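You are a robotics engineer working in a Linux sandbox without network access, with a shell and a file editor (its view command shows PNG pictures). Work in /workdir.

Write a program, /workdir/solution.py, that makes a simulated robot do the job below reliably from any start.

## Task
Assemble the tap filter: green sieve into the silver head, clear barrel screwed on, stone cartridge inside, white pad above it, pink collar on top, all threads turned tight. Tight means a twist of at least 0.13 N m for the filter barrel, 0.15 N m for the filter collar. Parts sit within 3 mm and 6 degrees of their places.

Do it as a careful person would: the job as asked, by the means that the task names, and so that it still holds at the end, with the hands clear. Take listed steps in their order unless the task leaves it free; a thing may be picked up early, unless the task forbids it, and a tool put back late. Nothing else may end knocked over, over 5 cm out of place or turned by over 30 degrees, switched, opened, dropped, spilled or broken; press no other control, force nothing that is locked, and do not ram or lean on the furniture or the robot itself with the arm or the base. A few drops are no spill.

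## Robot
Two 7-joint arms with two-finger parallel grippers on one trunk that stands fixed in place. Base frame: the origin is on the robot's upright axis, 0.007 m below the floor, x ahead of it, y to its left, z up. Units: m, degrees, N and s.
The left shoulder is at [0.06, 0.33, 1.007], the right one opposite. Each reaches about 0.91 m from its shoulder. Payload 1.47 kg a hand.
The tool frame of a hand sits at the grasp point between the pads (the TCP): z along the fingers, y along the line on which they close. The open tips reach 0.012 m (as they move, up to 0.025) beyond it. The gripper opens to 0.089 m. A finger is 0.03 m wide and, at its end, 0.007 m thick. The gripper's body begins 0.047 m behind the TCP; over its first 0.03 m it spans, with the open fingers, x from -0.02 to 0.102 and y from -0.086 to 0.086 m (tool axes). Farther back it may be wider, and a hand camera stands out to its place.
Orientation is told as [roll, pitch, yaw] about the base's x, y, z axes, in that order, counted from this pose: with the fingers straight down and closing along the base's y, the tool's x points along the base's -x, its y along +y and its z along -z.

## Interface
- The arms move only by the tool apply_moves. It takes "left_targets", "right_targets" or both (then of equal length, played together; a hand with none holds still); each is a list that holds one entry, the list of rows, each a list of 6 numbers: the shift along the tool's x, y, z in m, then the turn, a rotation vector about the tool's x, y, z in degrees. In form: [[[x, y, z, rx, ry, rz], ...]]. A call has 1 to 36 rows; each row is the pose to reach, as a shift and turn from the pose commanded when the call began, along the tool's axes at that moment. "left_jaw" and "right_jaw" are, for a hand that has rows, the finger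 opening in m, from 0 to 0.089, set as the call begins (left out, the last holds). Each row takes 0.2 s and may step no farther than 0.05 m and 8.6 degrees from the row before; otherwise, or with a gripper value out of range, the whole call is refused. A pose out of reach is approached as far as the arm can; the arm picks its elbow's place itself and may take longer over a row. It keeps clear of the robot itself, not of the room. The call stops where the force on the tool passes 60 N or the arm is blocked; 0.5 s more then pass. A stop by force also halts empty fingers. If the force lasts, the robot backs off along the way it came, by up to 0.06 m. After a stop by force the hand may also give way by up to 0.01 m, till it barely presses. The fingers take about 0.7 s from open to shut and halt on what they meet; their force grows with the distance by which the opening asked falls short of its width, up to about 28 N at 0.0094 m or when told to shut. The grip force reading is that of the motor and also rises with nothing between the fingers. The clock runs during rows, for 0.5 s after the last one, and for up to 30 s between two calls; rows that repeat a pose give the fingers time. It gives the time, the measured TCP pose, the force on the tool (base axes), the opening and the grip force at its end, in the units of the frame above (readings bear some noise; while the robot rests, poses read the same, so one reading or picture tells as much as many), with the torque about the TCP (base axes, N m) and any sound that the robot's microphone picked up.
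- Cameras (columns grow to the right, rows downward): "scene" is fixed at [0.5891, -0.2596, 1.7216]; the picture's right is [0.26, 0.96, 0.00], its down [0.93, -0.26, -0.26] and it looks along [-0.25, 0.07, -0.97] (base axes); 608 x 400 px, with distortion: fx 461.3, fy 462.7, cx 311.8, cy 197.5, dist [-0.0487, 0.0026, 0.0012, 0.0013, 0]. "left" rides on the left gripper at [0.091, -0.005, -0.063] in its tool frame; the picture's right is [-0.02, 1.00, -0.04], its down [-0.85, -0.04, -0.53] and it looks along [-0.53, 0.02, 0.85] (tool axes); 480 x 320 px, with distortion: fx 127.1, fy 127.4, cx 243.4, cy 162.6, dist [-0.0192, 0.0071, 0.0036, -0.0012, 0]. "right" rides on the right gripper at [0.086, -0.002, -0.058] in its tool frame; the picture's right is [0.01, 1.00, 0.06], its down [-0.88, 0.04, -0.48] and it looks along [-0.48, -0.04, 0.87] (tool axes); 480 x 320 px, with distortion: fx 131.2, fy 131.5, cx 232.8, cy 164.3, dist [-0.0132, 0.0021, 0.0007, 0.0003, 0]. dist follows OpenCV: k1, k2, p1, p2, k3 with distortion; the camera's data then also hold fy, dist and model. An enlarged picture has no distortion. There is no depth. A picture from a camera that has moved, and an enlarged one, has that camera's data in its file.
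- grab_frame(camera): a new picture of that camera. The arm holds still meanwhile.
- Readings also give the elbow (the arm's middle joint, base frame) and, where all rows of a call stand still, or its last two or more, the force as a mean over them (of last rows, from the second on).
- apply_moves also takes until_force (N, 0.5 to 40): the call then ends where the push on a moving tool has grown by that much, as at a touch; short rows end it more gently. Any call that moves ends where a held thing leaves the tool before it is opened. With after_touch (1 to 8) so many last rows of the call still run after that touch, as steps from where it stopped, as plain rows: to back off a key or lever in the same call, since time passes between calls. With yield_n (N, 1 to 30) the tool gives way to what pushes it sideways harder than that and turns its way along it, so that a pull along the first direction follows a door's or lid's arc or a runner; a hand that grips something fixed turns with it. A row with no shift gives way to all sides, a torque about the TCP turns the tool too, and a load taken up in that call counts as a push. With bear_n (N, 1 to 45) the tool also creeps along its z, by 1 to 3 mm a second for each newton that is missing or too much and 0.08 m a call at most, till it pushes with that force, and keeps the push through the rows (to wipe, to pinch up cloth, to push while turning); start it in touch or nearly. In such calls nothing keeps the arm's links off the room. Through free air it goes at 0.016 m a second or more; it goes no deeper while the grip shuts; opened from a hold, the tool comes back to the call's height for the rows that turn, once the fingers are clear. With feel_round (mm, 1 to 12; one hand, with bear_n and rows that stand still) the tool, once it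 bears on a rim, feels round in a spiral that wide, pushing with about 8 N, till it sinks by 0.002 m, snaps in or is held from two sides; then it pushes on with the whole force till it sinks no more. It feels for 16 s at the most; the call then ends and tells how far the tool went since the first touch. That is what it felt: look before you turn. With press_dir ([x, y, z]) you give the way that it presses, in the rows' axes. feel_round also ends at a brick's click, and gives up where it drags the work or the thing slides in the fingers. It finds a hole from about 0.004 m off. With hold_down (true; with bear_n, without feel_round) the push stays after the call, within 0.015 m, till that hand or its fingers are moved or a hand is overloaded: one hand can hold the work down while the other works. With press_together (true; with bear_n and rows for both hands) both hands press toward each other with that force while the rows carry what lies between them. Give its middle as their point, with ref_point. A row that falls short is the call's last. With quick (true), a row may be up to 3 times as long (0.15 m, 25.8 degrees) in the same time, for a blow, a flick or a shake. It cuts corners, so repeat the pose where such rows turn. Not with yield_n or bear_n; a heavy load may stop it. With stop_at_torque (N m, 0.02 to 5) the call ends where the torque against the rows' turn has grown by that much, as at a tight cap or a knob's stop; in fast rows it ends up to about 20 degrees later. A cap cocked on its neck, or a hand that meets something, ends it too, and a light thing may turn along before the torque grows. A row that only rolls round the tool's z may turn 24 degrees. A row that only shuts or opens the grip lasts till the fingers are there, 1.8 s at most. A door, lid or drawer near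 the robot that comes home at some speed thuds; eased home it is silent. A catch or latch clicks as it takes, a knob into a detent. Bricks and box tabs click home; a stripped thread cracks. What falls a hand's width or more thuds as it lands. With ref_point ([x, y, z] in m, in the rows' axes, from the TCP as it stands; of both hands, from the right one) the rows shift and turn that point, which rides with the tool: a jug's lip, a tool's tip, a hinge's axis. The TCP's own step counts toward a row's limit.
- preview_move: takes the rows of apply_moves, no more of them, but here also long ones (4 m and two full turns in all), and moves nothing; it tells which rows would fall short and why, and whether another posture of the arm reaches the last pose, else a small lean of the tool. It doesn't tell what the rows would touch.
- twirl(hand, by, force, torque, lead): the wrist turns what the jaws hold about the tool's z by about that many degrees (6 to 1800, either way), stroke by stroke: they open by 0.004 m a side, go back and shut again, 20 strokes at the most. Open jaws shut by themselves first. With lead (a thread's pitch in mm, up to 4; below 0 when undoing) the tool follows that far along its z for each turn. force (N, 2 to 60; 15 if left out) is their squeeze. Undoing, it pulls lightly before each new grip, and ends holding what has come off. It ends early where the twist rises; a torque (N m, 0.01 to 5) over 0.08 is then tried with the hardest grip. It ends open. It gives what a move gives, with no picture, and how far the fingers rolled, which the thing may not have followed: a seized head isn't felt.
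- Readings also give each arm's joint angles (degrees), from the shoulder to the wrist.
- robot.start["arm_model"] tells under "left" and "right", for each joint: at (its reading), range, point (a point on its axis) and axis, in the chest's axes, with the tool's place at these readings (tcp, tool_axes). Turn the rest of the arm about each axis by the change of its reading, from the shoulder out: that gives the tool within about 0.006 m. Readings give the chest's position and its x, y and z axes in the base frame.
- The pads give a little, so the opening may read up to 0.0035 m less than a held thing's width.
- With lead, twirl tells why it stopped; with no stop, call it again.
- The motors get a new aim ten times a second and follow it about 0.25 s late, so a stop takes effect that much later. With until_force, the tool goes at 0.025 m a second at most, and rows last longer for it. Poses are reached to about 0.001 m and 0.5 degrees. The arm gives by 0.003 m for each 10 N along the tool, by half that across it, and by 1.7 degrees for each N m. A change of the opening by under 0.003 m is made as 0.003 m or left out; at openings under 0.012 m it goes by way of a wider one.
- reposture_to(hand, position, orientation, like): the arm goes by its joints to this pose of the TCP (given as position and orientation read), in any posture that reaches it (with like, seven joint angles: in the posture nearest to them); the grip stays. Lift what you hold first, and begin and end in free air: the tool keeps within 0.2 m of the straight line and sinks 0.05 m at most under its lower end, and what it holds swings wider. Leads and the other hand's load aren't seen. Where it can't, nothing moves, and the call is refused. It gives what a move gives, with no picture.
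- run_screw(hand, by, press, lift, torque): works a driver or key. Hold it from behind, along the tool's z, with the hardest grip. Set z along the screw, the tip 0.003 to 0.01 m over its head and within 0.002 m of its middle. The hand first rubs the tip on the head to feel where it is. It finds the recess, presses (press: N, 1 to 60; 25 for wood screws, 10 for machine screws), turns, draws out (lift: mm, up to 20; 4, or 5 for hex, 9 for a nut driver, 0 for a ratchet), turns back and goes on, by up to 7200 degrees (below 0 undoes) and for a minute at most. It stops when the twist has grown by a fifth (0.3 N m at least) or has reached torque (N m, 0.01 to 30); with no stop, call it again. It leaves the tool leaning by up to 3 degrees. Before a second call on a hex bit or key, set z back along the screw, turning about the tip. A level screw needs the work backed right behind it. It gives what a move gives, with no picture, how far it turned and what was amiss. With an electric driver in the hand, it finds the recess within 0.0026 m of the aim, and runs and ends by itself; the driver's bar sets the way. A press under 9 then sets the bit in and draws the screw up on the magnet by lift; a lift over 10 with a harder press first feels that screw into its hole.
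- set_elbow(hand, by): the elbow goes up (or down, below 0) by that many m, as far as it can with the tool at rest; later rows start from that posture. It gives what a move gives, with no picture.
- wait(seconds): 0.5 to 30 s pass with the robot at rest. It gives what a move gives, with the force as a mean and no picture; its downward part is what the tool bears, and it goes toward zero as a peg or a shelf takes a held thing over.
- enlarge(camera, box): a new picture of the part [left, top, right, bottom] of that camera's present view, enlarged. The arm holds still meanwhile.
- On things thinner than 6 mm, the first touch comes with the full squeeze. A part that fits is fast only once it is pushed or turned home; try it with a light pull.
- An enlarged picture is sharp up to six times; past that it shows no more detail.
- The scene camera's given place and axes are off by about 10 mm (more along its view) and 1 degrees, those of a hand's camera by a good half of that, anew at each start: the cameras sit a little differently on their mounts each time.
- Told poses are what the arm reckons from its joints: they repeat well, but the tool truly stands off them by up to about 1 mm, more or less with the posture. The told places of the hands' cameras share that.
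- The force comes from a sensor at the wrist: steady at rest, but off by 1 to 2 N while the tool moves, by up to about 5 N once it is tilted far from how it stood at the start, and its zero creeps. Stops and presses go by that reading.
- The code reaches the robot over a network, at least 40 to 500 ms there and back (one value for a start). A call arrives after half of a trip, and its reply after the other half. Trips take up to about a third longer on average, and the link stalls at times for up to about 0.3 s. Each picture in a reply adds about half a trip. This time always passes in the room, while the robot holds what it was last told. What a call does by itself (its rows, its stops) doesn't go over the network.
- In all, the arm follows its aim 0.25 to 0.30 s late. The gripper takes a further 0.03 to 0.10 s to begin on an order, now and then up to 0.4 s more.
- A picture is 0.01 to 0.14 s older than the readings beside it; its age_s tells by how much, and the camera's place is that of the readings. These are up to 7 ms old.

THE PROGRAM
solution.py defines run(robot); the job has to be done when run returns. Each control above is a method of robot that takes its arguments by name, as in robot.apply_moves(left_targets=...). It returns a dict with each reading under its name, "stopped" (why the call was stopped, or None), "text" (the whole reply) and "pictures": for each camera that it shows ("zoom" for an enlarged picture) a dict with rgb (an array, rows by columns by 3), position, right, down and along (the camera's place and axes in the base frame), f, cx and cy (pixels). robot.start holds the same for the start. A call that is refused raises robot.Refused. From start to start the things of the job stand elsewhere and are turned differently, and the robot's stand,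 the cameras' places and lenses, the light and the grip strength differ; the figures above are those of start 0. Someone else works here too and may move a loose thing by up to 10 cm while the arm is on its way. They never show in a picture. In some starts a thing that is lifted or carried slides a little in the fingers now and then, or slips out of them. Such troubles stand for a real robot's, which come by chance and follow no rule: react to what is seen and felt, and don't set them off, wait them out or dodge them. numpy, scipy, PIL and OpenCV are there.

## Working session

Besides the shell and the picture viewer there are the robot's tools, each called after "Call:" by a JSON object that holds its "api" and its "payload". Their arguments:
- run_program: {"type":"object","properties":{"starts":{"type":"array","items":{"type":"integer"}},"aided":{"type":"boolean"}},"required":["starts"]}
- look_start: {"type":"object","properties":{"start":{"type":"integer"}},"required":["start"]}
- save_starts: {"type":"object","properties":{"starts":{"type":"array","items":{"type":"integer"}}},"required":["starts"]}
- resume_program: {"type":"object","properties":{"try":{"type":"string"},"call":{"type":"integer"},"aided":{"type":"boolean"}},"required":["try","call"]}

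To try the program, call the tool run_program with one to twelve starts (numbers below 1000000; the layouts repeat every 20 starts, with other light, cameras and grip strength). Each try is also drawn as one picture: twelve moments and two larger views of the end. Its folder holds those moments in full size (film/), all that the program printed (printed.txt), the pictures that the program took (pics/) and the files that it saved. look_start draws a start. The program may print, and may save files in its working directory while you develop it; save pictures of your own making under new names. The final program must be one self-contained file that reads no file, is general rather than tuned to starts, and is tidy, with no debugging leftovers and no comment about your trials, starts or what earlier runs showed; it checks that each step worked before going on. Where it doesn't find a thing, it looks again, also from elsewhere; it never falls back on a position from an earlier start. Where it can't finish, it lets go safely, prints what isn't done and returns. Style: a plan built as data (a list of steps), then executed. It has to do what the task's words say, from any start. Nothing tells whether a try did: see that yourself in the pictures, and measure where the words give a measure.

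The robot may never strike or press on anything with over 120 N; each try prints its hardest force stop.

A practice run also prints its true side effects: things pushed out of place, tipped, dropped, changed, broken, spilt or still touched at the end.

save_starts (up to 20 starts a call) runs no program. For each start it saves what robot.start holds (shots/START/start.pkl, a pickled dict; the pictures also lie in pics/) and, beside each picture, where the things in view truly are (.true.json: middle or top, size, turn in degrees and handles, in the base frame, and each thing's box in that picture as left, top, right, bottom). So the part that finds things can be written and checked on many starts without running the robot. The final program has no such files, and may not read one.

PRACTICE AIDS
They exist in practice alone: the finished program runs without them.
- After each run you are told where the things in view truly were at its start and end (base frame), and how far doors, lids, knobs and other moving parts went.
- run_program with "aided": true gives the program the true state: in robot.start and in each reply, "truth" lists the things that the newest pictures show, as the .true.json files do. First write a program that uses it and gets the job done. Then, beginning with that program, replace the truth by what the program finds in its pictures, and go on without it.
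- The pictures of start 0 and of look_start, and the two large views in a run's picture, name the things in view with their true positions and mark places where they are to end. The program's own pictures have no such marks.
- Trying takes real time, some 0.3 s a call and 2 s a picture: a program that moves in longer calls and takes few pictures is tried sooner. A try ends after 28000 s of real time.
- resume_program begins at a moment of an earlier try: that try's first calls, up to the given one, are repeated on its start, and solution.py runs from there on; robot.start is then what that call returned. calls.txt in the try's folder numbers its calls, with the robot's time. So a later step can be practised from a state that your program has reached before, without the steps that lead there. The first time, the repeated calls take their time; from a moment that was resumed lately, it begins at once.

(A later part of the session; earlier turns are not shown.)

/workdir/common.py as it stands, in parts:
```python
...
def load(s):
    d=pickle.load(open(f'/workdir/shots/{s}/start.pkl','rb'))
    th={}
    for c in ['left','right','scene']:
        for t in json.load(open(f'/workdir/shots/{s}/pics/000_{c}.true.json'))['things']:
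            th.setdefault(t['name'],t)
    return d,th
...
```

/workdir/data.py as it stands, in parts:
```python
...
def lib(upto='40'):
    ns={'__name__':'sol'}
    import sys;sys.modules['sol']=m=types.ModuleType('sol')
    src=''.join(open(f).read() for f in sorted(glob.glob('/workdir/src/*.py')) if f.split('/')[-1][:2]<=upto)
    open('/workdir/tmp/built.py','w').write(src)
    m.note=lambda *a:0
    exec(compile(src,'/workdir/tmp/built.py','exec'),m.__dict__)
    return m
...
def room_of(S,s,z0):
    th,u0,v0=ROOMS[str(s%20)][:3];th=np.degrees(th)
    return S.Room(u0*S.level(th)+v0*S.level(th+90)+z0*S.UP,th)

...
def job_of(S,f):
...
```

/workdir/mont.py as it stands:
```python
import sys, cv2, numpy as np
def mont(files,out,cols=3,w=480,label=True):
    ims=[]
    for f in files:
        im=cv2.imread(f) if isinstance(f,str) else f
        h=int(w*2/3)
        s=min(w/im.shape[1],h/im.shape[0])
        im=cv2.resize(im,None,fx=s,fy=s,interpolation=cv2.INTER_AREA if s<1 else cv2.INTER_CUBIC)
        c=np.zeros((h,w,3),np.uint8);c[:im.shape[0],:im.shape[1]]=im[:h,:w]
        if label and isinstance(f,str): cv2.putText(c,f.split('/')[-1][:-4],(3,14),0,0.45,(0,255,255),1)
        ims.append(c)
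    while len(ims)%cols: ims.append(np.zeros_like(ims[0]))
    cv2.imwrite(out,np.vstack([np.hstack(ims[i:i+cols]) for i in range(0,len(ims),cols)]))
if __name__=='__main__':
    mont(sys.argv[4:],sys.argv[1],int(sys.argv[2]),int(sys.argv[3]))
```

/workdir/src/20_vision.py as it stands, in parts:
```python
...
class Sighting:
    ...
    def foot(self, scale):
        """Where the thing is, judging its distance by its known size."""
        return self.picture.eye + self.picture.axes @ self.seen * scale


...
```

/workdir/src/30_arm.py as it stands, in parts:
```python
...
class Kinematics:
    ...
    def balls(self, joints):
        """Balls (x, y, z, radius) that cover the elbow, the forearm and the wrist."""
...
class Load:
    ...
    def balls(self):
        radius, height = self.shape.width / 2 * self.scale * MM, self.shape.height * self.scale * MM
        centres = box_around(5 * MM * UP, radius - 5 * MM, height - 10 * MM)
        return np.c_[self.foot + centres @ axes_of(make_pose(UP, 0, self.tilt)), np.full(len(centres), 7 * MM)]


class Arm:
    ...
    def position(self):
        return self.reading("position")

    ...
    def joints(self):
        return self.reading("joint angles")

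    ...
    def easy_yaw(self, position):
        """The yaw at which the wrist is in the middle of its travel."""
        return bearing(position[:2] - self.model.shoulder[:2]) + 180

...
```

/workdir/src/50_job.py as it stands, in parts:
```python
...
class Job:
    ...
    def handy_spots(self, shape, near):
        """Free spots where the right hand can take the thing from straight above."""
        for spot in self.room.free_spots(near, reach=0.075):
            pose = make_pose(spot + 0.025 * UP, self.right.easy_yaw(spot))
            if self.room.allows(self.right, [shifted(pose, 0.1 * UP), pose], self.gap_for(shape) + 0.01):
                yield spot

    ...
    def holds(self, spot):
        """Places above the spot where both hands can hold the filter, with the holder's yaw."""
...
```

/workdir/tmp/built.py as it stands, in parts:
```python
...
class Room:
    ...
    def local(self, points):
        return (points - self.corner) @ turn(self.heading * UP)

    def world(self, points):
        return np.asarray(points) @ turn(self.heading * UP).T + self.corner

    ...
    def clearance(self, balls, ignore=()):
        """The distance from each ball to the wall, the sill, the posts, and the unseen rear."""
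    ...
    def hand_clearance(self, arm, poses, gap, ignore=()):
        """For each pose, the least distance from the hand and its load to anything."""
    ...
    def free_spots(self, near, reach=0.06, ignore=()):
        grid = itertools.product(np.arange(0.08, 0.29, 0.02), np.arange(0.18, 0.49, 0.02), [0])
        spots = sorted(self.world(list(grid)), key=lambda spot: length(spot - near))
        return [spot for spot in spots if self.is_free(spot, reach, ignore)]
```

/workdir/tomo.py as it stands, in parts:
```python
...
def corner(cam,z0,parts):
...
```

Call:
{"api": "run_program", "payload": {"starts": [60,61,65,70,72,73,74,75,76,77,78,79], "aided": true}}

```text
start 60: the program ran to its end; ended at 758 s after 367 calls; force stops 0; side effects: none; picture: runs/033_start60/film.png
truly, at the start (base frame, m): filter head middle [0.377, -0.393, 0.77], turned -4.0 degrees; filter sieve middle [0.29, -0.438, 0.767], turned 91.0 degrees; stone cartridge middle [0.485, -0.142, 0.774], turned 43.0 degrees; filter pad middle [0.598, -0.332, 0.763], turned 31.0 degrees; filter barrel middle [0.403, -0.054, 0.784], turned -112.0 degrees; filter collar middle [0.34, -0.301, 0.77], turned -56.0 degrees; dial middle [0.615, -0.03, 0.805], turned to 0.0 degrees (shut 0.0, open 355.0); kitchen scale tare button middle [0.542, 0.041, 0.776], slid to -0.0 (shut 0.0, open 0.002); kitchen timer middle [0.615, -0.03, 0.774], turned -76.0 degrees; measuring jug middle [0.629, -0.194, 0.83], turned -115.0 degrees; kitchen scale middle [0.572, 0.138, 0.766], turned -50.0 degrees
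truly, at the end (base frame, m): filter head middle [0.383, -0.215, 0.77], turned -17.0 degrees; filter sieve middle [0.384, -0.215, 0.772], turned 90.0 degrees; stone cartridge middle [0.384, -0.216, 0.799], turned -98.0 degrees; filter pad middle [0.384, -0.216, 0.821], turned -108.0 degrees; filter barrel middle [0.383, -0.215, 0.801], turned -4.0 degrees; filter collar middle [0.383, -0.215, 0.832], turned -65.0 degrees; measuring jug middle [0.629, -0.194, 0.83], turned -115.0 degrees
truly, parts that move: dial turns from 0 (shut) to 355 (open) degrees: 0 at the start, 0 to 0 on the way, 0 at the end; kitchen scale tare button slides from 0 (shut) to 2 (open) mm: -0 at the start, -0 to -0 on the way, -0 at the end; food cupboard door turns from 0 (shut) to 88 (open) degrees: 0 at the start, 0 to 0 on the way, 0 at the end; top drawer slides from 0 (shut) to 380 (open) mm: 0 at the start, 0 to 0 on the way, 0 at the end; rice cooker heat dial turns from 210 (shut) to 0 (open) degrees: 210 at the start, 210 to 210 on the way, 210 at the end
Setback while trying to turn the collar tight: the left hand fell short of its pose
The tap filter is assembled.

start 61: the program ran to its end; ended at 217 s after 113 calls; force stops 0; side effects: none; picture: runs/033_start61/film.png
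truly, at the start (base frame, m): filter head middle [0.651, -0.027, 0.77], turned 16.0 degrees; filter sieve middle [0.699, 0.114, 0.768], turned 161.0 degrees; stone cartridge middle [0.578, 0.128, 0.774], turned -36.0 degrees; filter pad middle [0.909, 0.144, 0.763], turned -138.0 degrees; filter barrel middle [0.672, -0.137, 0.785], turned 105.0 degrees; filter collar middle [0.471, 0.174, 0.771], turned -17.0 degrees; dial middle [0.639, 0.298, 0.806], turned to 0.0 degrees (shut 0.0, open 355.0); kitchen timer middle [0.639, 0.298, 0.775], turned -60.0 degrees; kitchen scale tare button middle [0.441, 0.435, 0.777], slid to -0.0 (shut 0.0, open 0.002); measuring jug middle [0.8, 0.254, 0.83], turned -32.0 degrees
truly, at the end (base frame, m): filter head middle [0.605, 0.037, 0.77], turned 23.0 degrees; filter sieve middle [0.693, 0.118, 0.768], turned 161.0 degrees; stone cartridge middle [0.578, 0.128, 0.774], turned -36.0 degrees; filter pad middle [0.909, 0.144, 0.763], turned -138.0 degrees; filter barrel middle [0.672, -0.137, 0.785], turned 105.0 degrees; filter collar middle [0.471, 0.174, 0.771], turned -17.0 degrees; kitchen scale tare button middle [0.441, 0.435, 0.777], slid to -0.0 (shut 0.0, open 0.002); kitchen scale middle [0.526, 0.492, 0.767], turned -89.0 degrees
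truly, parts that move: dial turns from 0 (shut) to 355 (open) degrees: 0 at the start, 0 to 0 on the way, 0 at the end; kitchen scale tare button slides from 0 (shut) to 2 (open) mm: -0 at the start, -0 to -0 on the way, -0 at the end; food cupboard door turns from 0 (shut) to 88 (open) degrees: 0 at the start, 0 to 0 on the way, 0 at the end; rice cooker heat dial turns from 210 (shut) to 0 (open) degrees: 210 at the start, 210 to 210 on the way, 210 at the end; top drawer slides from 0 (shut) to 380 (open) mm: 0 at the start, 0 to 0 on the way, 0 at the end
Setback while trying to put the sieve into the head: the right hand finds no free way
Setback while trying to put the sieve into the head: the right hand finds no free way
Setback while trying to put the sieve into the head: the right hand finds no free way
Not done: put the sieve into the head; screw the barrel on; turn the barrel tight; check the barrel's seat; put the cartridge into the barrel; lay the pad on the cartridge; screw the collar on; turn the collar tight; check the collar's seat; take the hands away

start 65: the program ran to its end; ended at 620 s after 329 calls; force stops 0; side effects: none; picture: runs/033_start65/film.png
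truly, at the start (base frame, m): filter head middle [0.646, -0.099, 0.766], turned 168.0 degrees; filter sieve middle [0.625, -0.034, 0.764], turned 95.0 degrees; stone cartridge middle [0.705, -0.282, 0.77], turned 20.0 degrees; filter pad middle [0.63, -0.272, 0.759], turned -33.0 degrees; filter barrel middle [0.789, -0.102, 0.781], turned -43.0 degrees; filter collar middle [0.609, -0.457, 0.767], turned 23.0 degrees; kitchen scale tare button middle [0.818, 0.056, 0.773], slid to -0.0 (shut 0.0, open 0.002)
truly, at the end (base frame, m): filter head middle [0.648, -0.163, 0.766], turned 76.0 degrees; filter sieve middle [0.648, -0.163, 0.768], turned 12.0 degrees; stone cartridge middle [0.648, -0.163, 0.795], turned -31.0 degrees; filter pad middle [0.648, -0.163, 0.817], turned -81.0 degrees; filter barrel middle [0.648, -0.163, 0.797], turned 154.0 degrees; filter collar middle [0.648, -0.163, 0.828], turned -66.0 degrees
truly, parts that move: kitchen scale tare button slides from 0 (shut) to 2 (open) mm: -0 at the start, -0 to -0 on the way, -0 at the end; dial turns from 0 (shut) to 355 (open) degrees: 0 at the start, 0 to 0 on the way, 0 at the end; rice cooker heat dial turns from 210 (shut) to 0 (open) degrees: 210 at the start, 210 to 210 on the way, 210 at the end; food cupboard door turns from 0 (shut) to 88 (open) degrees: 0 at the start, 0 to 0 on the way, 0 at the end; top drawer slides from 0 (shut) to 380 (open) mm: 75.2 at the start, 75.2 to 75.2 on the way, 75.2 at the end; middle drawer slides from 0 (shut) to 380 (open) mm: 75.7 at the start, 75.7 to 75.7 on the way, 75.7 at the end
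The tap filter is assembled.

start 70: the program ran to its end; ended at 77 s after 54 calls; force stops 0; side effects: none; picture: runs/033_start70/film.png
truly, at the start (base frame, m): filter head middle [0.503, -0.077, 0.768], turned 68.0 degrees; filter sieve middle [0.475, -0.338, 0.766], turned -8.0 degrees; stone cartridge middle [0.472, -0.216, 0.772], turned -42.0 degrees; filter pad middle [0.335, -0.409, 0.761], turned 69.0 degrees; filter barrel middle [0.427, -0.037, 0.782], turned -16.0 degrees; filter collar middle [0.543, -0.258, 0.768], turned -50.0 degrees; kitchen scale tare button middle [0.594, 0.066, 0.775], slid to -0.0 (shut 0.0, open 0.002); kitchen scale middle [0.66, 0.144, 0.765], turned -73.0 degrees; measuring jug middle [0.662, -0.283, 0.828], turned -145.0 degrees; dial middle [0.704, -0.122, 0.803], turned to 0.0 degrees (shut 0.0, open 355.0); kitchen timer middle [0.704, -0.122, 0.773], turned -122.0 degrees; top drawer middle [0.529, 0.148, 0.625], slid to 0.0 (shut 0.0, open 0.38)
truly, at the end (base frame, m): filter head middle [0.503, -0.077, 0.768], turned 68.0 degrees; filter sieve middle [0.475, -0.338, 0.766], turned -8.0 degrees; stone cartridge middle [0.472, -0.216, 0.772], turned -42.0 degrees; filter pad middle [0.335, -0.409, 0.761], turned 69.0 degrees; filter barrel middle [0.427, -0.037, 0.782], turned -16.0 degrees; filter collar middle [0.543, -0.258, 0.768], turned -50.0 degrees
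truly, parts that move: kitchen scale tare button slides from 0 (shut) to 2 (open) mm: -0 at the start, -0 to -0 on the way, -0 at the end; dial turns from 0 (shut) to 355 (open) degrees: 0 at the start, 0 to 0 on the way, 0 at the end; top drawer slides from 0 (shut) to 380 (open) mm: 0 at the start, 0 to 0 on the way, 0 at the end; food cupboard door turns from 0 (shut) to 88 (open) degrees: 0 at the start, 0 to 0 on the way, 0 at the end; rice cooker heat dial turns from 210 (shut) to 0 (open) degrees: 210 at the start, 210 to 210 on the way, 210 at the end
Setback while trying to measure where things stand: not found standing on the counter: collar, sieve, cartridge, pad, head
Setback while trying to measure where things stand: not found standing on the counter: collar, sieve, cartridge, pad, head
Setback while trying to measure where things stand: not found standing on the counter: collar, sieve, cartridge, pad, head
Setback while trying to let go safely: the right hand finds no free way
Not done: measure where things stand; stand the head where there is room; put the sieve into the head; screw the barrel on; turn the barrel tight; check the barrel's seat; put the cartridge into the barrel; lay the pad on the cartridge; screw the collar on; turn the collar tight; check the collar's seat; take the hands away

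start 72: the program ran to its end; ended at 370 s after 179 calls; force stops 0; side effects: none; picture: runs/033_start72/film.png
truly, at the start (base frame, m): filter head middle [0.574, -0.226, 0.759], turned 112.0 degrees; filter sieve middle [0.407, -0.504, 0.756], turned 52.0 degrees; stone cartridge middle [0.561, -0.349, 0.763], turned 154.0 degrees; filter pad middle [0.492, -0.544, 0.752], turned -24.0 degrees; filter barrel middle [0.444, -0.424, 0.773], turned -114.0 degrees; filter collar middle [0.469, -0.347, 0.759], turned -129.0 degrees; kitchen scale tare button middle [0.708, -0.133, 0.766], slid to -0.0 (shut 0.0, open 0.002); kitchen scale middle [0.777, -0.057, 0.756], turned -75.0 degrees; measuring jug middle [0.684, -0.476, 0.819], turned -129.0 degrees; top drawer middle [0.583, -0.001, 0.616], slid to 0.0648 (shut 0.0, open 0.38); dial middle [0.749, -0.265, 0.794], turned to 0.0 degrees (shut 0.0, open 355.0)
truly, at the end (base frame, m): filter head middle [0.499, -0.238, 0.759], turned 79.0 degrees; filter sieve middle [0.499, -0.238, 0.76], turned 22.0 degrees; stone cartridge middle [0.561, -0.349, 0.763], turned 154.0 degrees; filter pad middle [0.492, -0.544, 0.752], turned -24.0 degrees; filter barrel middle [0.499, -0.238, 0.789], turned 140.0 degrees; filter collar middle [0.469, -0.347, 0.759], turned -129.0 degrees; dial middle [0.749, -0.265, 0.794], turned to 0.0 degrees (shut 0.0, open 355.0); kitchen scale tare button middle [0.708, -0.133, 0.766], slid to -0.0 (shut 0.0, open 0.002); kitchen timer middle [0.749, -0.265, 0.764], turned -152.0 degrees; measuring jug middle [0.684, -0.476, 0.819], turned -129.0 degrees; kitchen scale middle [0.777, -0.057, 0.756], turned -75.0 degrees
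truly, parts that move: kitchen scale tare button slides from 0 (shut) to 2 (open) mm: -0 at the start, -0 to -0 on the way, -0 at the end; top drawer slides from 0 (shut) to 380 (open) mm: 64.8 at the start, 64.8 to 64.8 on the way, 64.8 at the end; dial turns from 0 (shut) to 355 (open) degrees: 0 at the start, 0 to 0 on the way, 0 at the end; food cupboard door turns from 0 (shut) to 88 (open) degrees: 0 at the start, 0 to 0 on the way, 0 at the end; rice cooker heat dial turns from 210 (shut) to 0 (open) degrees: 210 at the start, 210 to 210 on the way, 210 at the end
Setback while trying to stand the head where there is room: the head is not to be seen where it should be
Setback while trying to turn the barrel tight: the right hand finds no free way
Setback while trying to turn the barrel tight: not found standing on the counter: collar, cartridge, pad, head
Setback while trying to turn the barrel tight: not found standing on the counter: collar, cartridge, pad, head
Setback while trying to let go safely: the right hand finds no free way
Not done: turn the barrel tight; check the barrel's seat; put the cartridge into the barrel; lay the pad on the cartridge; screw the collar on; turn the collar tight; check the collar's seat; take the hands away

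start 73: the program ran to its end; ended at 50 s after 37 calls; force stops 0; side effects: none; picture: runs/033_start73/film.png
truly, at the start (base frame, m): filter head middle [0.626, -0.178, 0.761], turned -54.0 degrees; filter sieve middle [0.668, -0.04, 0.759], turned -113.0 degrees; stone cartridge middle [0.669, 0.114, 0.765], turned 105.0 degrees; filter pad middle [0.823, -0.303, 0.754], turned 64.0 degrees; filter barrel middle [0.549, -0.017, 0.776], turned 89.0 degrees; filter collar middle [0.615, -0.332, 0.761], turned -121.0 degrees; kitchen scale tare button middle [0.649, 0.242, 0.767], slid to -0.0 (shut 0.0, open 0.002); measuring jug middle [0.772, -0.072, 0.82], turned -106.0 degrees; kitchen scale middle [0.745, 0.277, 0.757], turned -102.0 degrees
truly, at the end (base frame, m): filter head middle [0.626, -0.178, 0.761], turned -54.0 degrees; filter sieve middle [0.668, -0.04, 0.759], turned -113.0 degrees; stone cartridge middle [0.669, 0.114, 0.765], turned 105.0 degrees; filter pad middle [0.823, -0.303, 0.754], turned 64.0 degrees; filter barrel middle [0.549, -0.017, 0.776], turned 89.0 degrees; filter collar middle [0.615, -0.332, 0.761], turned -121.0 degrees; measuring jug middle [0.772, -0.072, 0.82], turned -106.0 degrees
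truly, parts that move: kitchen scale tare button slides from 0 (shut) to 2 (open) mm: -0 at the start, -0 to -0 on the way, -0 at the end
Setback while trying to feel the counter's height: the right hand finds no free way
Setback while trying to feel the counter's height: the right hand finds no free way
Setback while trying to feel the counter's height: the right hand finds no free way
Setback while trying to let go safely: the right hand finds no free way
Not done: feel the counter's height; calibrate the right camera; measure where things stand; stand the head where there is room; put the sieve into the head; screw the barrel on; turn the barrel tight; check the barrel's seat; put the cartridge into the barrel; lay the pad on the cartridge; screw the collar on; turn the collar tight; check the collar's seat; take the hands away

start 74: the program ran to its end; ended at 792 s after 375 calls; force stops 0; side effects: none; picture: runs/033_start74/film.png
truly, at the start (base frame, m): filter head middle [0.532, -0.293, 0.756], turned 167.0 degrees; filter sieve middle [0.609, -0.104, 0.754], turned 154.0 degrees; stone cartridge middle [0.47, -0.112, 0.76], turned -125.0 degrees; filter pad middle [0.464, -0.431, 0.749], turned 69.0 degrees; filter barrel middle [0.504, 0.009, 0.771], turned 133.0 degrees; filter collar middle [0.639, -0.258, 0.757], turned 141.0 degrees; dial middle [0.682, 0.021, 0.792], turned to 0.0 degrees (shut 0.0, open 355.0); kitchen scale tare button middle [0.639, 0.162, 0.763], slid to -0.0 (shut 0.0, open 0.002); measuring jug middle [0.753, -0.208, 0.816], turned -95.0 degrees; kitchen timer middle [0.682, 0.021, 0.761], turned -126.0 degrees
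truly, at the end (base frame, m): filter head middle [0.532, -0.293, 0.756], turned -58.0 degrees; filter sieve middle [0.532, -0.293, 0.758], turned -71.0 degrees; stone cartridge middle [0.531, -0.292, 0.785], turned -111.0 degrees; filter pad middle [0.531, -0.292, 0.807], turned 76.0 degrees; filter barrel middle [0.532, -0.293, 0.788], turned -164.0 degrees; filter collar middle [0.532, -0.293, 0.818], turned -115.0 degrees
truly, parts that move: dial turns from 0 (shut) to 355 (open) degrees: 0 at the start, 0 to 0 on the way, 0 at the end; kitchen scale tare button slides from 0 (shut) to 2 (open) mm: -0 at the start, -0 to -0 on the way, -0 at the end; rice cooker heat dial turns from 210 (shut) to 0 (open) degrees: 210 at the start, 210 to 210 on the way, 210 at the end; food cupboard door turns from 0 (shut) to 88 (open) degrees: 0 at the start, 0 to 0 on the way, 0 at the end; top drawer slides from 0 (shut) to 380 (open) mm: 0 at the start, 0 to 0 on the way, 0 at the end; middle drawer slides from 0 (shut) to 380 (open) mm: 0 at the start, 0 to 0 on the way, 0 at the end
Setback while trying to turn the collar tight: the left hand fell short of its pose
The tap filter is assembled.

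start 75: the program ran to its end; ended at 670 s after 334 calls; force stops 0; side effects: none; picture: runs/033_start75/film.png
truly, at the start (base frame, m): filter head middle [0.547, -0.367, 0.76], turned 152.0 degrees; filter sieve middle [0.551, 0.013, 0.758], turned -112.0 degrees; stone cartridge middle [0.562, -0.222, 0.764], turned -36.0 degrees; filter pad middle [0.635, -0.238, 0.753], turned -73.0 degrees; filter barrel middle [0.452, -0.377, 0.773], turned -11.0 degrees; filter collar middle [0.539, -0.144, 0.76], turned -146.0 degrees
truly, at the end (base frame, m): filter head middle [0.534, -0.305, 0.76], turned 4.0 degrees; filter sieve middle [0.534, -0.306, 0.762], turned 94.0 degrees; stone cartridge middle [0.534, -0.305, 0.787], turned -105.0 degrees; filter pad middle [0.534, -0.305, 0.807], turned -76.0 degrees; filter barrel middle [0.534, -0.305, 0.789], turned -72.0 degrees; filter collar middle [0.534, -0.305, 0.818], turned -161.0 degrees
truly, parts that move: dial turns from 0 (shut) to 355 (open) degrees: 0 at the start, 0 to 0 on the way, 0 at the end; food cupboard door turns from 0 (shut) to 88 (open) degrees: 0 at the start, 0 to 0 on the way, 0 at the end; kitchen scale tare button slides from 0 (shut) to 2 (open) mm: -0 at the start, -0 to -0 on the way, -0 at the end; rice cooker heat dial turns from 210 (shut) to 0 (open) degrees: 210 at the start, 210 to 210 on the way, 210 at the end; top drawer slides from 0 (shut) to 380 (open) mm: 0 at the start, 0 to 0 on the way, 0 at the end; middle drawer slides from 0 (shut) to 380 (open) mm: 0 at the start, 0 to 0 on the way, 0 at the end
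The tap filter is assembled.

start 76: the program ran to its end; ended at 678 s after 342 calls; force stops 0; side effects: none; picture: runs/033_start76/film.png
truly, at the start (base frame, m): filter head middle [0.632, -0.051, 0.756], turned 129.0 degrees; filter sieve middle [0.7, -0.156, 0.754], turned -91.0 degrees; stone cartridge middle [0.721, -0.335, 0.76], turned -161.0 degrees; filter pad middle [0.674, -0.268, 0.749], turned -158.0 degrees; filter barrel middle [0.723, -0.042, 0.771], turned 50.0 degrees; filter collar middle [0.613, -0.217, 0.756], turned 89.0 degrees; kitchen scale tare button middle [0.749, 0.276, 0.762], slid to -0.0 (shut 0.0, open 0.002)
truly, at the end (base frame, m): filter head middle [0.633, -0.051, 0.756], turned -142.0 degrees; filter sieve middle [0.633, -0.051, 0.758], turned -3.0 degrees; stone cartridge middle [0.632, -0.05, 0.786], turned 58.0 degrees; filter pad middle [0.633, -0.051, 0.809], turned 13.0 degrees; filter barrel middle [0.633, -0.051, 0.788], turned 12.0 degrees; filter collar middle [0.633, -0.051, 0.82], turned 151.0 degrees
truly, parts that move: kitchen scale tare button slides from 0 (shut) to 2 (open) mm: -0 at the start, -0 to -0 on the way, -0 at the end; dial turns from 0 (shut) to 355 (open) degrees: 0 at the start, 0 to 0 on the way, 0 at the end; top drawer slides from 0 (shut) to 380 (open) mm: 0 at the start, 0 to 0 on the way, 0 at the end; food cupboard door turns from 0 (shut) to 88 (open) degrees: 13.6 at the start, 13.6 to 13.6 on the way, 13.6 at the end; middle drawer slides from 0 (shut) to 380 (open) mm: 0 at the start, 0 to 0 on the way, 0 at the end; rice cooker heat dial turns from 210 (shut) to 0 (open) degrees: 210 at the start, 210 to 210 on the way, 210 at the end
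Setback while trying to put the sieve into the head: the sieve is not to be seen where it should be
The tap filter is assembled.

start 77: the program ran to its end; ended at 842 s after 423 calls; force stops 0; side effects: none; picture: runs/033_start77/film.png
truly, at the start (base frame, m): filter head middle [0.462, -0.378, 0.759], turned 81.0 degrees; filter sieve middle [0.544, -0.606, 0.757], turned 36.0 degrees; stone cartridge middle [0.479, -0.131, 0.763], turned 57.0 degrees; filter pad middle [0.727, -0.627, 0.752], turned -108.0 degrees; filter barrel middle [0.467, -0.527, 0.774], turned -3.0 degrees; filter collar middle [0.499, -0.246, 0.76], turned -117.0 degrees; measuring jug middle [0.676, -0.426, 0.819], turned -50.0 degrees; kitchen scale tare button middle [0.684, -0.041, 0.765], slid to -0.0 (shut 0.0, open 0.002); dial middle [0.707, -0.19, 0.794], turned to 0.0 degrees (shut 0.0, open 355.0); kitchen timer middle [0.707, -0.19, 0.764], turned -154.0 degrees; kitchen scale middle [0.77, 0.014, 0.755], turned -90.0 degrees
truly, at the end (base frame, m): filter head middle [0.463, -0.287, 0.759], turned 139.0 degrees; filter sieve middle [0.463, -0.286, 0.761], turned -140.0 degrees; stone cartridge middle [0.462, -0.286, 0.788], turned 131.0 degrees; filter pad middle [0.463, -0.286, 0.811], turned -31.0 degrees; filter barrel middle [0.463, -0.287, 0.791], turned -85.0 degrees; filter collar middle [0.463, -0.287, 0.822], turned -115.0 degrees; measuring jug middle [0.676, -0.426, 0.819], turned -50.0 degrees
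truly, parts that move: kitchen scale tare button slides from 0 (shut) to 2 (open) mm: -0 at the start, -0 to -0 on the way, -0 at the end; dial turns from 0 (shut) to 355 (open) degrees: 0 at the start, 0 to 0 on the way, 0 at the end; top drawer slides from 0 (shut) to 380 (open) mm: 0 at the start, 0 to 0 on the way, 0 at the end; rice cooker heat dial turns from 210 (shut) to 0 (open) degrees: 210 at the start, 210 to 210 on the way, 210 at the end; food cupboard door turns from 0 (shut) to 88 (open) degrees: 0 at the start, 0 to 0 on the way, 0 at the end; middle drawer slides from 0 (shut) to 380 (open) mm: 0 at the start, 0 to 0 on the way, 0 at the end
Setback while trying to put the sieve into the head: the sieve has slid in the fingers
Setback while trying to lay the pad on the cartridge: the right hand finds no free way
Setback while trying to turn the collar tight: the left hand fell short of its pose
The tap filter is assembled.

start 78: the program ran to its end; ended at 826 s after 452 calls; force stops 0; side effects: none; picture: runs/033_start78/film.png
truly, at the start (base frame, m): filter head middle [0.688, -0.073, 0.77], turned -30.0 degrees; filter sieve middle [0.59, 0.136, 0.768], turned -119.0 degrees; stone cartridge middle [0.683, -0.237, 0.774], turned 58.0 degrees; filter pad middle [0.786, -0.198, 0.763], turned -70.0 degrees; filter barrel middle [0.585, -0.032, 0.785], turned -44.0 degrees; filter collar middle [0.647, -0.14, 0.771], turned 6.0 degrees
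truly, at the end (base frame, m): filter head middle [0.655, 0.028, 0.77], turned -137.0 degrees; filter sieve middle [0.654, 0.028, 0.772], turned -170.0 degrees; stone cartridge middle [0.655, 0.027, 0.799], turned 4.0 degrees; filter pad middle [0.654, 0.028, 0.821], turned -133.0 degrees; filter barrel middle [0.655, 0.028, 0.801], turned 178.0 degrees; filter collar middle [0.655, 0.028, 0.831], turned -85.0 degrees; dial middle [0.807, 0.149, 0.806], turned to 0.0 degrees (shut 0.0, open 355.0); measuring jug middle [0.879, -0.051, 0.83], turned -71.0 degrees; kitchen timer middle [0.807, 0.149, 0.775], turned -74.0 degrees; kitchen scale tare button middle [0.661, 0.29, 0.777], slid to -0.0 (shut 0.0, open 0.002); kitchen scale middle [0.734, 0.361, 0.767], turned -79.0 degrees
truly, parts that move: kitchen scale tare button slides from 0 (shut) to 2 (open) mm: -0 at the start, -0 to -0 on the way, -0 at the end; dial turns from 0 (shut) to 355 (open) degrees: 0 at the start, 0 to 0 on the way, 0 at the end; top drawer slides from 0 (shut) to 380 (open) mm: 49.9 at the start, 49.9 to 49.9 on the way, 49.9 at the end; rice cooker heat dial turns from 210 (shut) to 0 (open) degrees: 210 at the start, 210 to 210 on the way, 210 at the end; food cupboard door turns from 0 (shut) to 88 (open) degrees: 15.6 at the start, 15.6 to 15.6 on the way, 15.6 at the end; middle drawer slides from 0 (shut) to 380 (open) mm: 0 at the start, 0 to 0 on the way, 0 at the end
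Setback while trying to put the sieve into the head: the sieve has slid in the fingers
Setback while trying to put the sieve into the head: the sieve has slid in the fingers
Setback while trying to turn the collar tight: there is no room to hold the filter with both hands
Setback while trying to turn the collar tight: the left hand fell short of its pose
Setback while trying to turn the collar tight: the right hand fell short of its pose
Setback while trying to let go safely: the right hand fell short of its pose
Not done: turn the collar tight; check the collar's seat; take the hands away

start 79: the program ran to its end; ended at 660 s after 378 calls; force stops 0; side effects: none; picture: runs/033_start79/film.png
truly, at the start (base frame, m): filter head middle [0.55, -0.269, 0.763], turned 1.0 degrees; filter sieve middle [0.485, -0.369, 0.761], turned -173.0 degrees; stone cartridge middle [0.641, -0.421, 0.767], turned 49.0 degrees; filter pad middle [0.439, -0.342, 0.757], turned -97.0 degrees; filter barrel middle [0.629, -0.241, 0.778], turned -55.0 degrees; filter collar middle [0.463, -0.581, 0.764], turned -44.0 degrees; kitchen scale tare button middle [0.732, -0.038, 0.77], slid to -0.0 (shut 0.0, open 0.002); dial middle [0.723, -0.253, 0.799], turned to 0.0 degrees (shut 0.0, open 355.0); measuring jug middle [0.797, -0.405, 0.824], turned -134.0 degrees; kitchen timer middle [0.723, -0.253, 0.768], turned -124.0 degrees; kitchen scale middle [0.832, -0.016, 0.76], turned -110.0 degrees; top drawer middle [0.683, 0.004, 0.621], slid to 0.0 (shut 0.0, open 0.38)
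truly, at the end (base frame, m): filter head middle [0.546, -0.283, 0.763], turned -26.0 degrees; filter sieve middle [0.546, -0.282, 0.765], turned 155.0 degrees; stone cartridge middle [0.547, -0.283, 0.792], turned 22.0 degrees; filter pad middle [0.547, -0.283, 0.814], turned -111.0 degrees; filter barrel middle [0.546, -0.283, 0.794], turned 149.0 degrees; filter collar middle [0.546, -0.283, 0.824], turned 74.0 degrees
truly, parts that move: kitchen scale tare button slides from 0 (shut) to 2 (open) mm: -0 at the start, -0 to -0 on the way, -0 at the end; dial turns from 0 (shut) to 355 (open) degrees: 0 at the start, 0 to 0 on the way, 0 at the end; top drawer slides from 0 (shut) to 380 (open) mm: 0 at the start, 0 to 0 on the way, 0 at the end; food cupboard door turns from 0 (shut) to 88 (open) degrees: 0 at the start, 0 to 0 on the way, 0 at the end; rice cooker heat dial turns from 210 (shut) to 0 (open) degrees: 210 at the start, 210 to 210 on the way, 210 at the end; middle drawer slides from 0 (shut) to 380 (open) mm: 0 at the start, 0 to 0 on the way, 0 at the end
Setback while trying to calibrate the right camera: the sieve is not to be seen where it should be
Setback while trying to screw the barrel on: the barrel has slid in the fingers
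The tap filter is assembled.
```

```bash
cd /workdir; cat > sb.sh <<'E'
#!/bin/bash
for d in runs/$1_start*; do grep -E "SETBACK|TEXT" $d/log.txt | sed "s/< .* attempt/</; s/<genexpr>//; s/is not to be seen where it should be/NOTSEEN/; s/^ *SETBACK/${d##*start}/; s/ *call \([0-9]*\) TEXT/${d##*start} call \1 TEXT/" | cut -c1-${2:-150}; done
E
chmod +x sb.sh; ./sb.sh 033 | grep -v "recover survey\|give_up"; cat > p1.py <<'E'
from data import *
import sys
S=lib('50');np.set_printoptions(precision=3,suppress=True,linewidth=200)
for s in (61,70,72,73,77,78):
    f=sorted(glob.glob(f'runs/033_start{s}/state*.pkl'),key=lambda f:int(f.split('state')[-1][:-4]))[0]
    j=job_of(S,f);a=j.right;r=j.room
    print(f[5:],'q',a.joints.round(),'uvz',r.local(a.position),'lean',a.aim[3:5].round(),'yaw-easy %.0f'%(a.aim[5]-a.easy_yaw(a.position)),'hand',r.hand_clearance(a,a.aim,a.gap),'arm',r.clearance(a.model.balls(a.joints)).min().round(3),'seen %.2f'%r.seen_depth)
E
python3 p1.py
```

```text
60 call 330 zoom 63 the left hand fell short of its pose < rest reach try_reach move _si2
61 call 64 zoom 26 the right hand finds no free way < bring_over take set_down reach _si2
61 call 85 zoom 34 the right hand finds no free way < bring_over take set_down reach _si2
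61 call 106 zoom 42 the right hand finds no free way < bring_over take set_down reach _si2
70 call 40 zoom 18 not found standing on the counter: collar, sieve, cartridge, pad, head < redraw_room survey _si2
72 call 51 zoom 24 the head NOTSEEN < pick _c close_on sight _si2
72 call 164 zoom 47 the right hand finds no free way < attempt tighten set_down reach _si2
73 call 15 zoom 6 the right hand finds no free way < attempt feel_counter feel_height reach _si2
73 call 25 zoom 12 the right hand finds no free way < attempt feel_counter feel_height reach _si2
73 call 35 zoom 18 the right hand finds no free way < attempt feel_counter feel_height reach _si2
74 call 335 zoom 64 the left hand fell short of its pose < rest reach try_reach move _si2
76 call 48 zoom 22 the sieve NOTSEEN < pick _c close_on sight _si2
76 call 202 TEXT urn about the tool's z of: [280.0, -90.0] | the right forearm leant on something, up to 9 N | chest position: [0.0001, 0.0004, 1.0071
76 call 204 TEXT urn about the tool's z of: [270.0, -90.0] | the right forearm leant on something, up to 11 N | chest position: [0.0002, 0.0001, 1.007
77 call 67 zoom 28 the sieve has slid in the fingers < attempt drop_in bring_over check_load _si2
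77 call 230 zoom 61 the right hand finds no free way < bring_over take set_down reach _si2
77 call 367 zoom 84 the left hand fell short of its pose < rest reach try_reach move _si2
78 call 69 zoom 29 the sieve has slid in the fingers < attempt drop_in bring_over check_load _si2
78 call 95 zoom 40 the sieve has slid in the fingers < attempt drop_in bring_over check_load _si2
78 call 386 zoom 89 there is no room to hold the filter with both hands < tighten _si2
78 call 444 zoom 99 the left hand fell short of its pose < rest reach try_reach move _si2
78 call 447 TEXT  as far as the arm can: row 3 (row 3: the arm is stretched; short by 0.012 m and 0.0 degrees) | right joints allow a turn about the t
78 call 448 zoom 99 the right hand fell short of its pose < attempt recover free_hands move _si2
78 call 451 TEXT  as far as the arm can: row 1 (row 1: the arm is stretched; short by 0.017 m and 0.0 degrees) | right joints allow a turn about the t
79 call 24 zoom 9 the sieve NOTSEEN < calibrate sight _si2
79 call 110 zoom 44 the barrel has slid in the fingers < attempt screw_on bring_over check_load _si2
033_start61/state64.pkl q [40. 59. -8. 59. 10. 43. -4.] uvz [0.237 0.274 0.059] lean [ 11. -16.] yaw-easy 0 hand [0.042] arm 0.118 seen 0.48
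033_start70/state40.pkl q [ 54.  15.  25.  78. -13.  86.  79.] uvz [0.06  0.499 0.341] lean [-0. -6.] yaw-easy -72 hand [0.287] arm -0.064 seen 0.48
033_start72/state164.pkl q [ 112.   18. -106.  130.   21.   57.    4.] uvz [0.109 0.457 0.173] lean [0. 0.] yaw-easy -20 hand [0.086] arm 0.267 seen 0.42
033_start73/state15.pkl q [ 23. -27.   9. 140. -29.  28.  45.] uvz [0.   0.34 0.34] lean [  6. -45.] yaw-easy -21 hand [0.205] arm 0.034 seen 0.42
033_start77/state230.pkl q [-27.  47.   5. 108.   6. -26.  -8.] uvz [0.386 0.096 0.041] lean [-20. -46.] yaw-easy -0 hand [0.034] arm 0.024 seen 0.46
033_start78/state386.pkl q [31. 56.  1. 50. -1. 75. 46.] uvz [0.184 0.424 0.107] lean [0. 0.] yaw-easy -45 hand [0.058] arm 0.128 seen 0.45
```

```bash
cd /workdir && grep -h "pick " runs/033_start76/log.txt runs/033_start72/log.txt | cut -c1-130; grep -A3 "call 202" runs/033_start76/log.txt | cut -c1-100; cat > exp/peek5.py <<'E'
def run(robot):
    r = robot.start
    for by in (0, 0.1, 0.1):
        if by: r = robot.set_elbow(hand="right", by=by)
        print(r["time_s"], r["right_position"], r["right_joint angles"], r["right_elbow"], r["stopped"], r["text"].split("\n")[0][:200], r["text"].split("\n")[-3][:200])
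E
cp exp/peek5.py solution.py
```

```text
   pick sieve right call 43 uv [0.13 0.24] yaw-easy -15 tilt 0 [17 46 -4 72  3 62 13]
   SETBACK call 48 zoom 22 the sieve is not to be seen where it should be < pick _c close_on sight _si2
   pick sieve right call 61 uv [0.16 0.15] yaw-easy -0 tilt 20 [10 35 -3 98  4 28 -3]
   pick sieve right call 72 uv [0.18 0.18] yaw-easy 15 tilt 0 [ 10  61   0  45   0  74 -15]
   pick barrel right call 96 uv [0.18 0.35] yaw-easy 135 tilt -20 [  16   46   18   74  -36   53 -111]
   pick barrel right call 107 uv [0.14 0.46] yaw-easy 45 tilt 0 [ 28  64  13  37 -12  80 -42]
   pick head right call 155 uv [0.09 0.36] yaw-easy 45 tilt 0 [ 20  38   9  80  -6  63 -42]
   pick cartridge right call 190 uv [0.12 0.07] yaw-easy 89 tilt -35 [ 16  54  -3  59 -32  78 -66]
   pick cartridge right call 201 uv [0.18 0.18] yaw-easy 90 tilt 0 [  5  63  14  41 -13  77 -86]
   pick pad right call 225 uv [0.09 0.14] yaw-easy -30 tilt 20 [ 23  27 -15 113 -10  25  43]
   pick pad right call 238 uv [0.14 0.18] yaw-easy 60 tilt 0 [  1  49  14  69 -12  63 -54]
   pick collar right call 261 uv [0.04 0.2 ] yaw-easy 45 tilt 0 [  0  28  13 105  -8  48 -40]
   pick head right call 303 uv [0.09 0.36] yaw-easy 45 tilt 0 [ 16  38  14  78  -9  65 -40]
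   pick head right call 46 uv [0.19 0.51] yaw-easy -0 tilt 0 [ 31  21 -21 115  10  45  -7]
   SETBACK call 51 zoom 24 the head is not to be seen where it should be < pick _c close_on sight _si2
   pick sieve right call 64 uv [0.09 0.2 ] yaw-easy 15 tilt 0 [ 38  -7 -65 144 -10  39  -7]
   pick barrel right call 88 uv [0.11 0.29] yaw-easy 45 tilt 0 [ 41  -9 -55 142 -11  43 -37]
   pick head right call 136 uv [0.11 0.46] yaw-easy 0 tilt 0 [103   6 -94 134   7  47  -6]
   call 202 TEXT urn about the tool's z of: [280.0, -90.0] | the right forearm leant on something, u
   overhead [-0.04 -0.38  0.  ]
   call 204 TEXT urn about the tool's z of: [270.0, -90.0] | the right forearm leant on something, u
   pre [ 0.08  0.41 -0.  ] 1.005
```

Call:
{"api": "resume_program", "payload": {"try": "033_start70", "call": 40}}

```text
start 70: the program crashed; ended at 58 s after 0 calls; force stops 0; side effects: none; picture: runs/034_start70/film.png
truly, at the start (base frame, m): filter head middle [0.503, -0.077, 0.768], turned 68.0 degrees; filter sieve middle [0.475, -0.338, 0.766], turned -8.0 degrees; stone cartridge middle [0.472, -0.216, 0.772], turned -42.0 degrees; filter pad middle [0.335, -0.409, 0.761], turned 69.0 degrees; filter barrel middle [0.427, -0.037, 0.782], turned -16.0 degrees; filter collar middle [0.543, -0.258, 0.768], turned -50.0 degrees; kitchen scale tare button middle [0.594, 0.066, 0.775], slid to -0.0 (shut 0.0, open 0.002); kitchen scale middle [0.66, 0.144, 0.765], turned -73.0 degrees; measuring jug middle [0.662, -0.283, 0.828], turned -145.0 degrees; dial middle [0.704, -0.122, 0.803], turned to 0.0 degrees (shut 0.0, open 355.0); kitchen timer middle [0.704, -0.122, 0.773], turned -122.0 degrees; top drawer middle [0.529, 0.148,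 0.625], slid to 0.0 (shut 0.0, open 0.38)
truly, at the end (base frame, m): filter head middle [0.503, -0.077, 0.768], turned 68.0 degrees; filter sieve middle [0.475, -0.338, 0.766], turned -8.0 degrees; stone cartridge middle [0.472, -0.216, 0.772], turned -42.0 degrees; filter pad middle [0.335, -0.409, 0.761], turned 69.0 degrees; filter barrel middle [0.427, -0.037, 0.782], turned -16.0 degrees; filter collar middle [0.543, -0.258, 0.768], turned -50.0 degrees
truly, parts that move: kitchen scale tare button slides from 0 (shut) to 2 (open) mm: -0 at the start, -0 to -0 on the way, -0 at the end; dial turns from 0 (shut) to 355 (open) degrees: 0 at the start, 0 to 0 on the way, 0 at the end; top drawer slides from 0 (shut) to 380 (open) mm: 0 at the start, 0 to 0 on the way, 0 at the end; food cupboard door turns from 0 (shut) to 88 (open) degrees: 0 at the start, 0 to 0 on the way, 0 at the end; rice cooker heat dial turns from 210 (shut) to 0 (open) degrees: 210 at the start, 210 to 210 on the way, 210 at the end
Traceback (most recent call last):
  File "solution.py", line 5, in run
    print(r["time_s"], r["right_position"], r["right_joint angles"], r["right_elbow"], r["stopped"], r["text"].split("\n")[0][:200], r["text"].split("\n")[-3][:200])
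                                                                                                                                     ~~~~~~~~~~~~~~~~~~~~~^^^^
IndexError: list index out of range
```

```bash
cd /workdir && cat > exp/peek5.py <<'E'
def run(robot):
    r = robot.wait(seconds=0.5)
    for by in (0, 0.1, 0.1, -0.01, 0.3):
        if by: r = robot.set_elbow(hand="right", by=by)
        print(r["time_s"], r["right_position"], r["right_joint angles"], r["right_elbow"], r["stopped"], [l[:160] for l in r["text"].split("\n") if "_" not in l and "chest" not in l and "allow" not in l])
E
cp exp/peek5.py solution.py; cat > p2.py <<'E'
from data import *
import pickle
S=lib('50');np.set_printoptions(precision=3,suppress=True,linewidth=200)
j=job_of(S,'runs/033_start70/state40.pkl');a=j.right
print(np.c_[j.room.local(a.model.balls(a.joints)[:,:3]),j.room.clearance(a.model.balls(a.joints))][:5]); print(j.room.corner,j.room.heading,room_of(S,70,.756).corner,room_of(S,70,.756).heading)
r=room_of(S,76,0.743)
for q in ([5,63,14,41,-13,77,-86],):
    b=a.model.balls(np.array(q,float));print(np.c_[r.local(b[:,:3]),r.clearance(b)])
E
python3 p2.py
```

```text
[[-0.077  0.021  0.463 -0.064]
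 [-0.096  0.094  0.525  0.009]
 [-0.018  0.079  0.516 -0.006]
 [-0.034  0.159  0.595  0.074]
 [-0.017  0.247  0.592  0.167]]
[ 0.171 -0.304  0.756] 0.0 [ 0.26  -0.562  0.756] -5.0
[[-0.341  0.158  0.364  0.036]
 [-0.251  0.199  0.36   0.069]
 [-0.253  0.121  0.343 -0.006]
 [-0.164  0.145  0.409  0.06 ]
 [-0.076  0.148  0.389  0.051]
 [ 0.012  0.151  0.369  0.024]
 [ 0.098  0.194  0.348  0.064]
 [ 0.101  0.114  0.349 -0.002]
 [ 0.175  0.157  0.372  0.05 ]
 [ 0.175  0.156  0.312  0.027]]
```

Call:
{"api": "resume_program", "payload": {"try": "033_start70", "call": 40}}

```text
start 70: the program ran to its end; ended at 64 s after 5 calls; force stops 0; side effects: none; picture: runs/035_start70/film.png
truly, at the start (base frame, m): filter head middle [0.503, -0.077, 0.768], turned 68.0 degrees; filter sieve middle [0.475, -0.338, 0.766], turned -8.0 degrees; stone cartridge middle [0.472, -0.216, 0.772], turned -42.0 degrees; filter pad middle [0.335, -0.409, 0.761], turned 69.0 degrees; filter barrel middle [0.427, -0.037, 0.782], turned -16.0 degrees; filter collar middle [0.543, -0.258, 0.768], turned -50.0 degrees; kitchen scale tare button middle [0.594, 0.066, 0.775], slid to -0.0 (shut 0.0, open 0.002); kitchen scale middle [0.66, 0.144, 0.765], turned -73.0 degrees; measuring jug middle [0.662, -0.283, 0.828], turned -145.0 degrees; dial middle [0.704, -0.122, 0.803], turned to 0.0 degrees (shut 0.0, open 355.0); kitchen timer middle [0.704, -0.122, 0.773], turned -122.0 degrees; top drawer middle [0.529, 0.148, 0.625], slid to 0.0 (shut 0.0, open 0.38)
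truly, at the end (base frame, m): filter head middle [0.503, -0.077, 0.768], turned 68.0 degrees; filter sieve middle [0.475, -0.338, 0.766], turned -8.0 degrees; stone cartridge middle [0.472, -0.216, 0.772], turned -42.0 degrees; filter pad middle [0.335, -0.409, 0.761], turned 69.0 degrees; filter barrel middle [0.427, -0.037, 0.782], turned -16.0 degrees; filter collar middle [0.543, -0.258, 0.768], turned -50.0 degrees
truly, parts that move: kitchen scale tare button slides from 0 (shut) to 2 (open) mm: -0 at the start, -0 to -0 on the way, -0 at the end; dial turns from 0 (shut) to 355 (open) degrees: 0 at the start, 0 to 0 on the way, 0 at the end; top drawer slides from 0 (shut) to 380 (open) mm: 0 at the start, 0 to 0 on the way, 0 at the end
59.2 [0.232, 0.1951, 1.0977] [53.9, 15.2, 25.3, 78.4, -12.7, 86.3, 79.0] [0.1139, -0.218, 1.277] None []
60.1 [0.232, 0.1951, 1.0977] [53.9, 15.2, 25.3, 78.4, -12.7, 86.3, 79.0] [0.1139, -0.218, 1.277] None ['right hand out of reach, approached as far as the arm can: row 1']
61.0 [0.232, 0.1951, 1.0977] [53.9, 15.2, 25.3, 78.4, -12.7, 86.3, 79.0] [0.1139, -0.218, 1.277] None ['right hand out of reach, approached as far as the arm can: row 1']
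62.3 [0.2321, 0.195, 1.0979] [35.8, 19.5, 49.7, 77.9, -21.1, 88.3, 84.2] [0.142, -0.2219, 1.2721] None []
63.5 [0.2321, 0.1949, 1.0978] [48.9, 16.0, 31.8, 78.3, -14.6, 86.7, 80.2] [0.121, -0.219, 1.276] None ['right hand out of reach, approached as far as the arm can: row 1']
```

```bash
cd /workdir && cat > p3.py <<'E'
from data import *
S=lib('50');np.set_printoptions(precision=3,suppress=True,linewidth=200)
def st(s,i=0): return job_of(S,sorted(glob.glob(f'runs/033_start{s}/state*.pkl'),key=lambda f:int(f.split('state')[-1][:-4]))[i])
j=st(61);print(j.right.robot.start['arm_model']['right']['range'])
for s in (61,77):
    j=st(s);a=j.right;r=j.room
    sp=list(j.handy_spots(a.load.shape,a.position));print(s,len(r.free_spots(a.position,0.075)),len(sp),{k:r.local(r.foot(k))[:2].round(2).tolist() for k in r.posts if ' ' not in k})
j=st(73);r=j.room;print(73,r.corner,r.heading,room_of(S,73,.75).corner,room_of(S,73,.75).heading,len(r.free_spots(r.world([.12,.34,0]),0.04)))
j=st(78);r=j.room;a=j.right;print(78,a.position,np.linalg.norm(a.position[:2]-a.model.shoulder[:2]),[(f[2]-r.corner[2],y) for f,y in j.holds(np.r_[a.position[:2],r.corner[2]])])
E
python3 p3.py; python3 mont.py tmp/m.png 2 720 runs/033_start70/pics/008_right.png runs/033_start73/pics/008_right.png
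```

```text
[[-175.0, 175.0], [-116.0, 118.0], [-175.0, 175.0], [-3.0, 181.0], [-175.0, 175.0], [-95.0, 178.0], [-175.0, 175.0]]
61 34 0 {'timer': [0.29, 0.46], 'jug': [0.4, 0.35], 'collar': [0.08, 0.45], 'cartridge': [0.15, 0.35], 'pad': [0.43, 0.19], 'barrel': [0.08, 0.08], 'head': [0.12, 0.26]}
77 14 9 {'timer': [0.3, 0.51], 'jug': [0.31, 0.28], 'collar': [0.11, 0.41], 'head': [0.1, 0.28]}
73 [ 0.524 -0.437  0.75 ] 8.0 [ 0.529 -0.443  0.75 ] 8.5 4
78 [0.657 0.032 0.865] 0.69816018935485 [(np.float64(0.09999999999999998), 250)][ WARN:0@0.009] global loadsave.cpp:275 findDecoder imread_('runs/033_start70/pics/008_right.png'): can't open/read file: check file path/integrity
Traceback (most recent call last):
  File "/workdir/mont.py", line 15, in <module>
    mont(sys.argv[4:],sys.argv[1],int(sys.argv[2]),int(sys.argv[3]))
    ~~~~^^^^^^^^^^^^^^^^^^^^^^^^^^^^^^^^^^^^^^^^^^^^^^^^^^^^^^^^^^^^
  File "/workdir/mont.py", line 7, in mont
    s=min(w/im.shape[1],h/im.shape[0])
            ^^^^^^^^
AttributeError: 'NoneType' object has no attribute 'shape'
```

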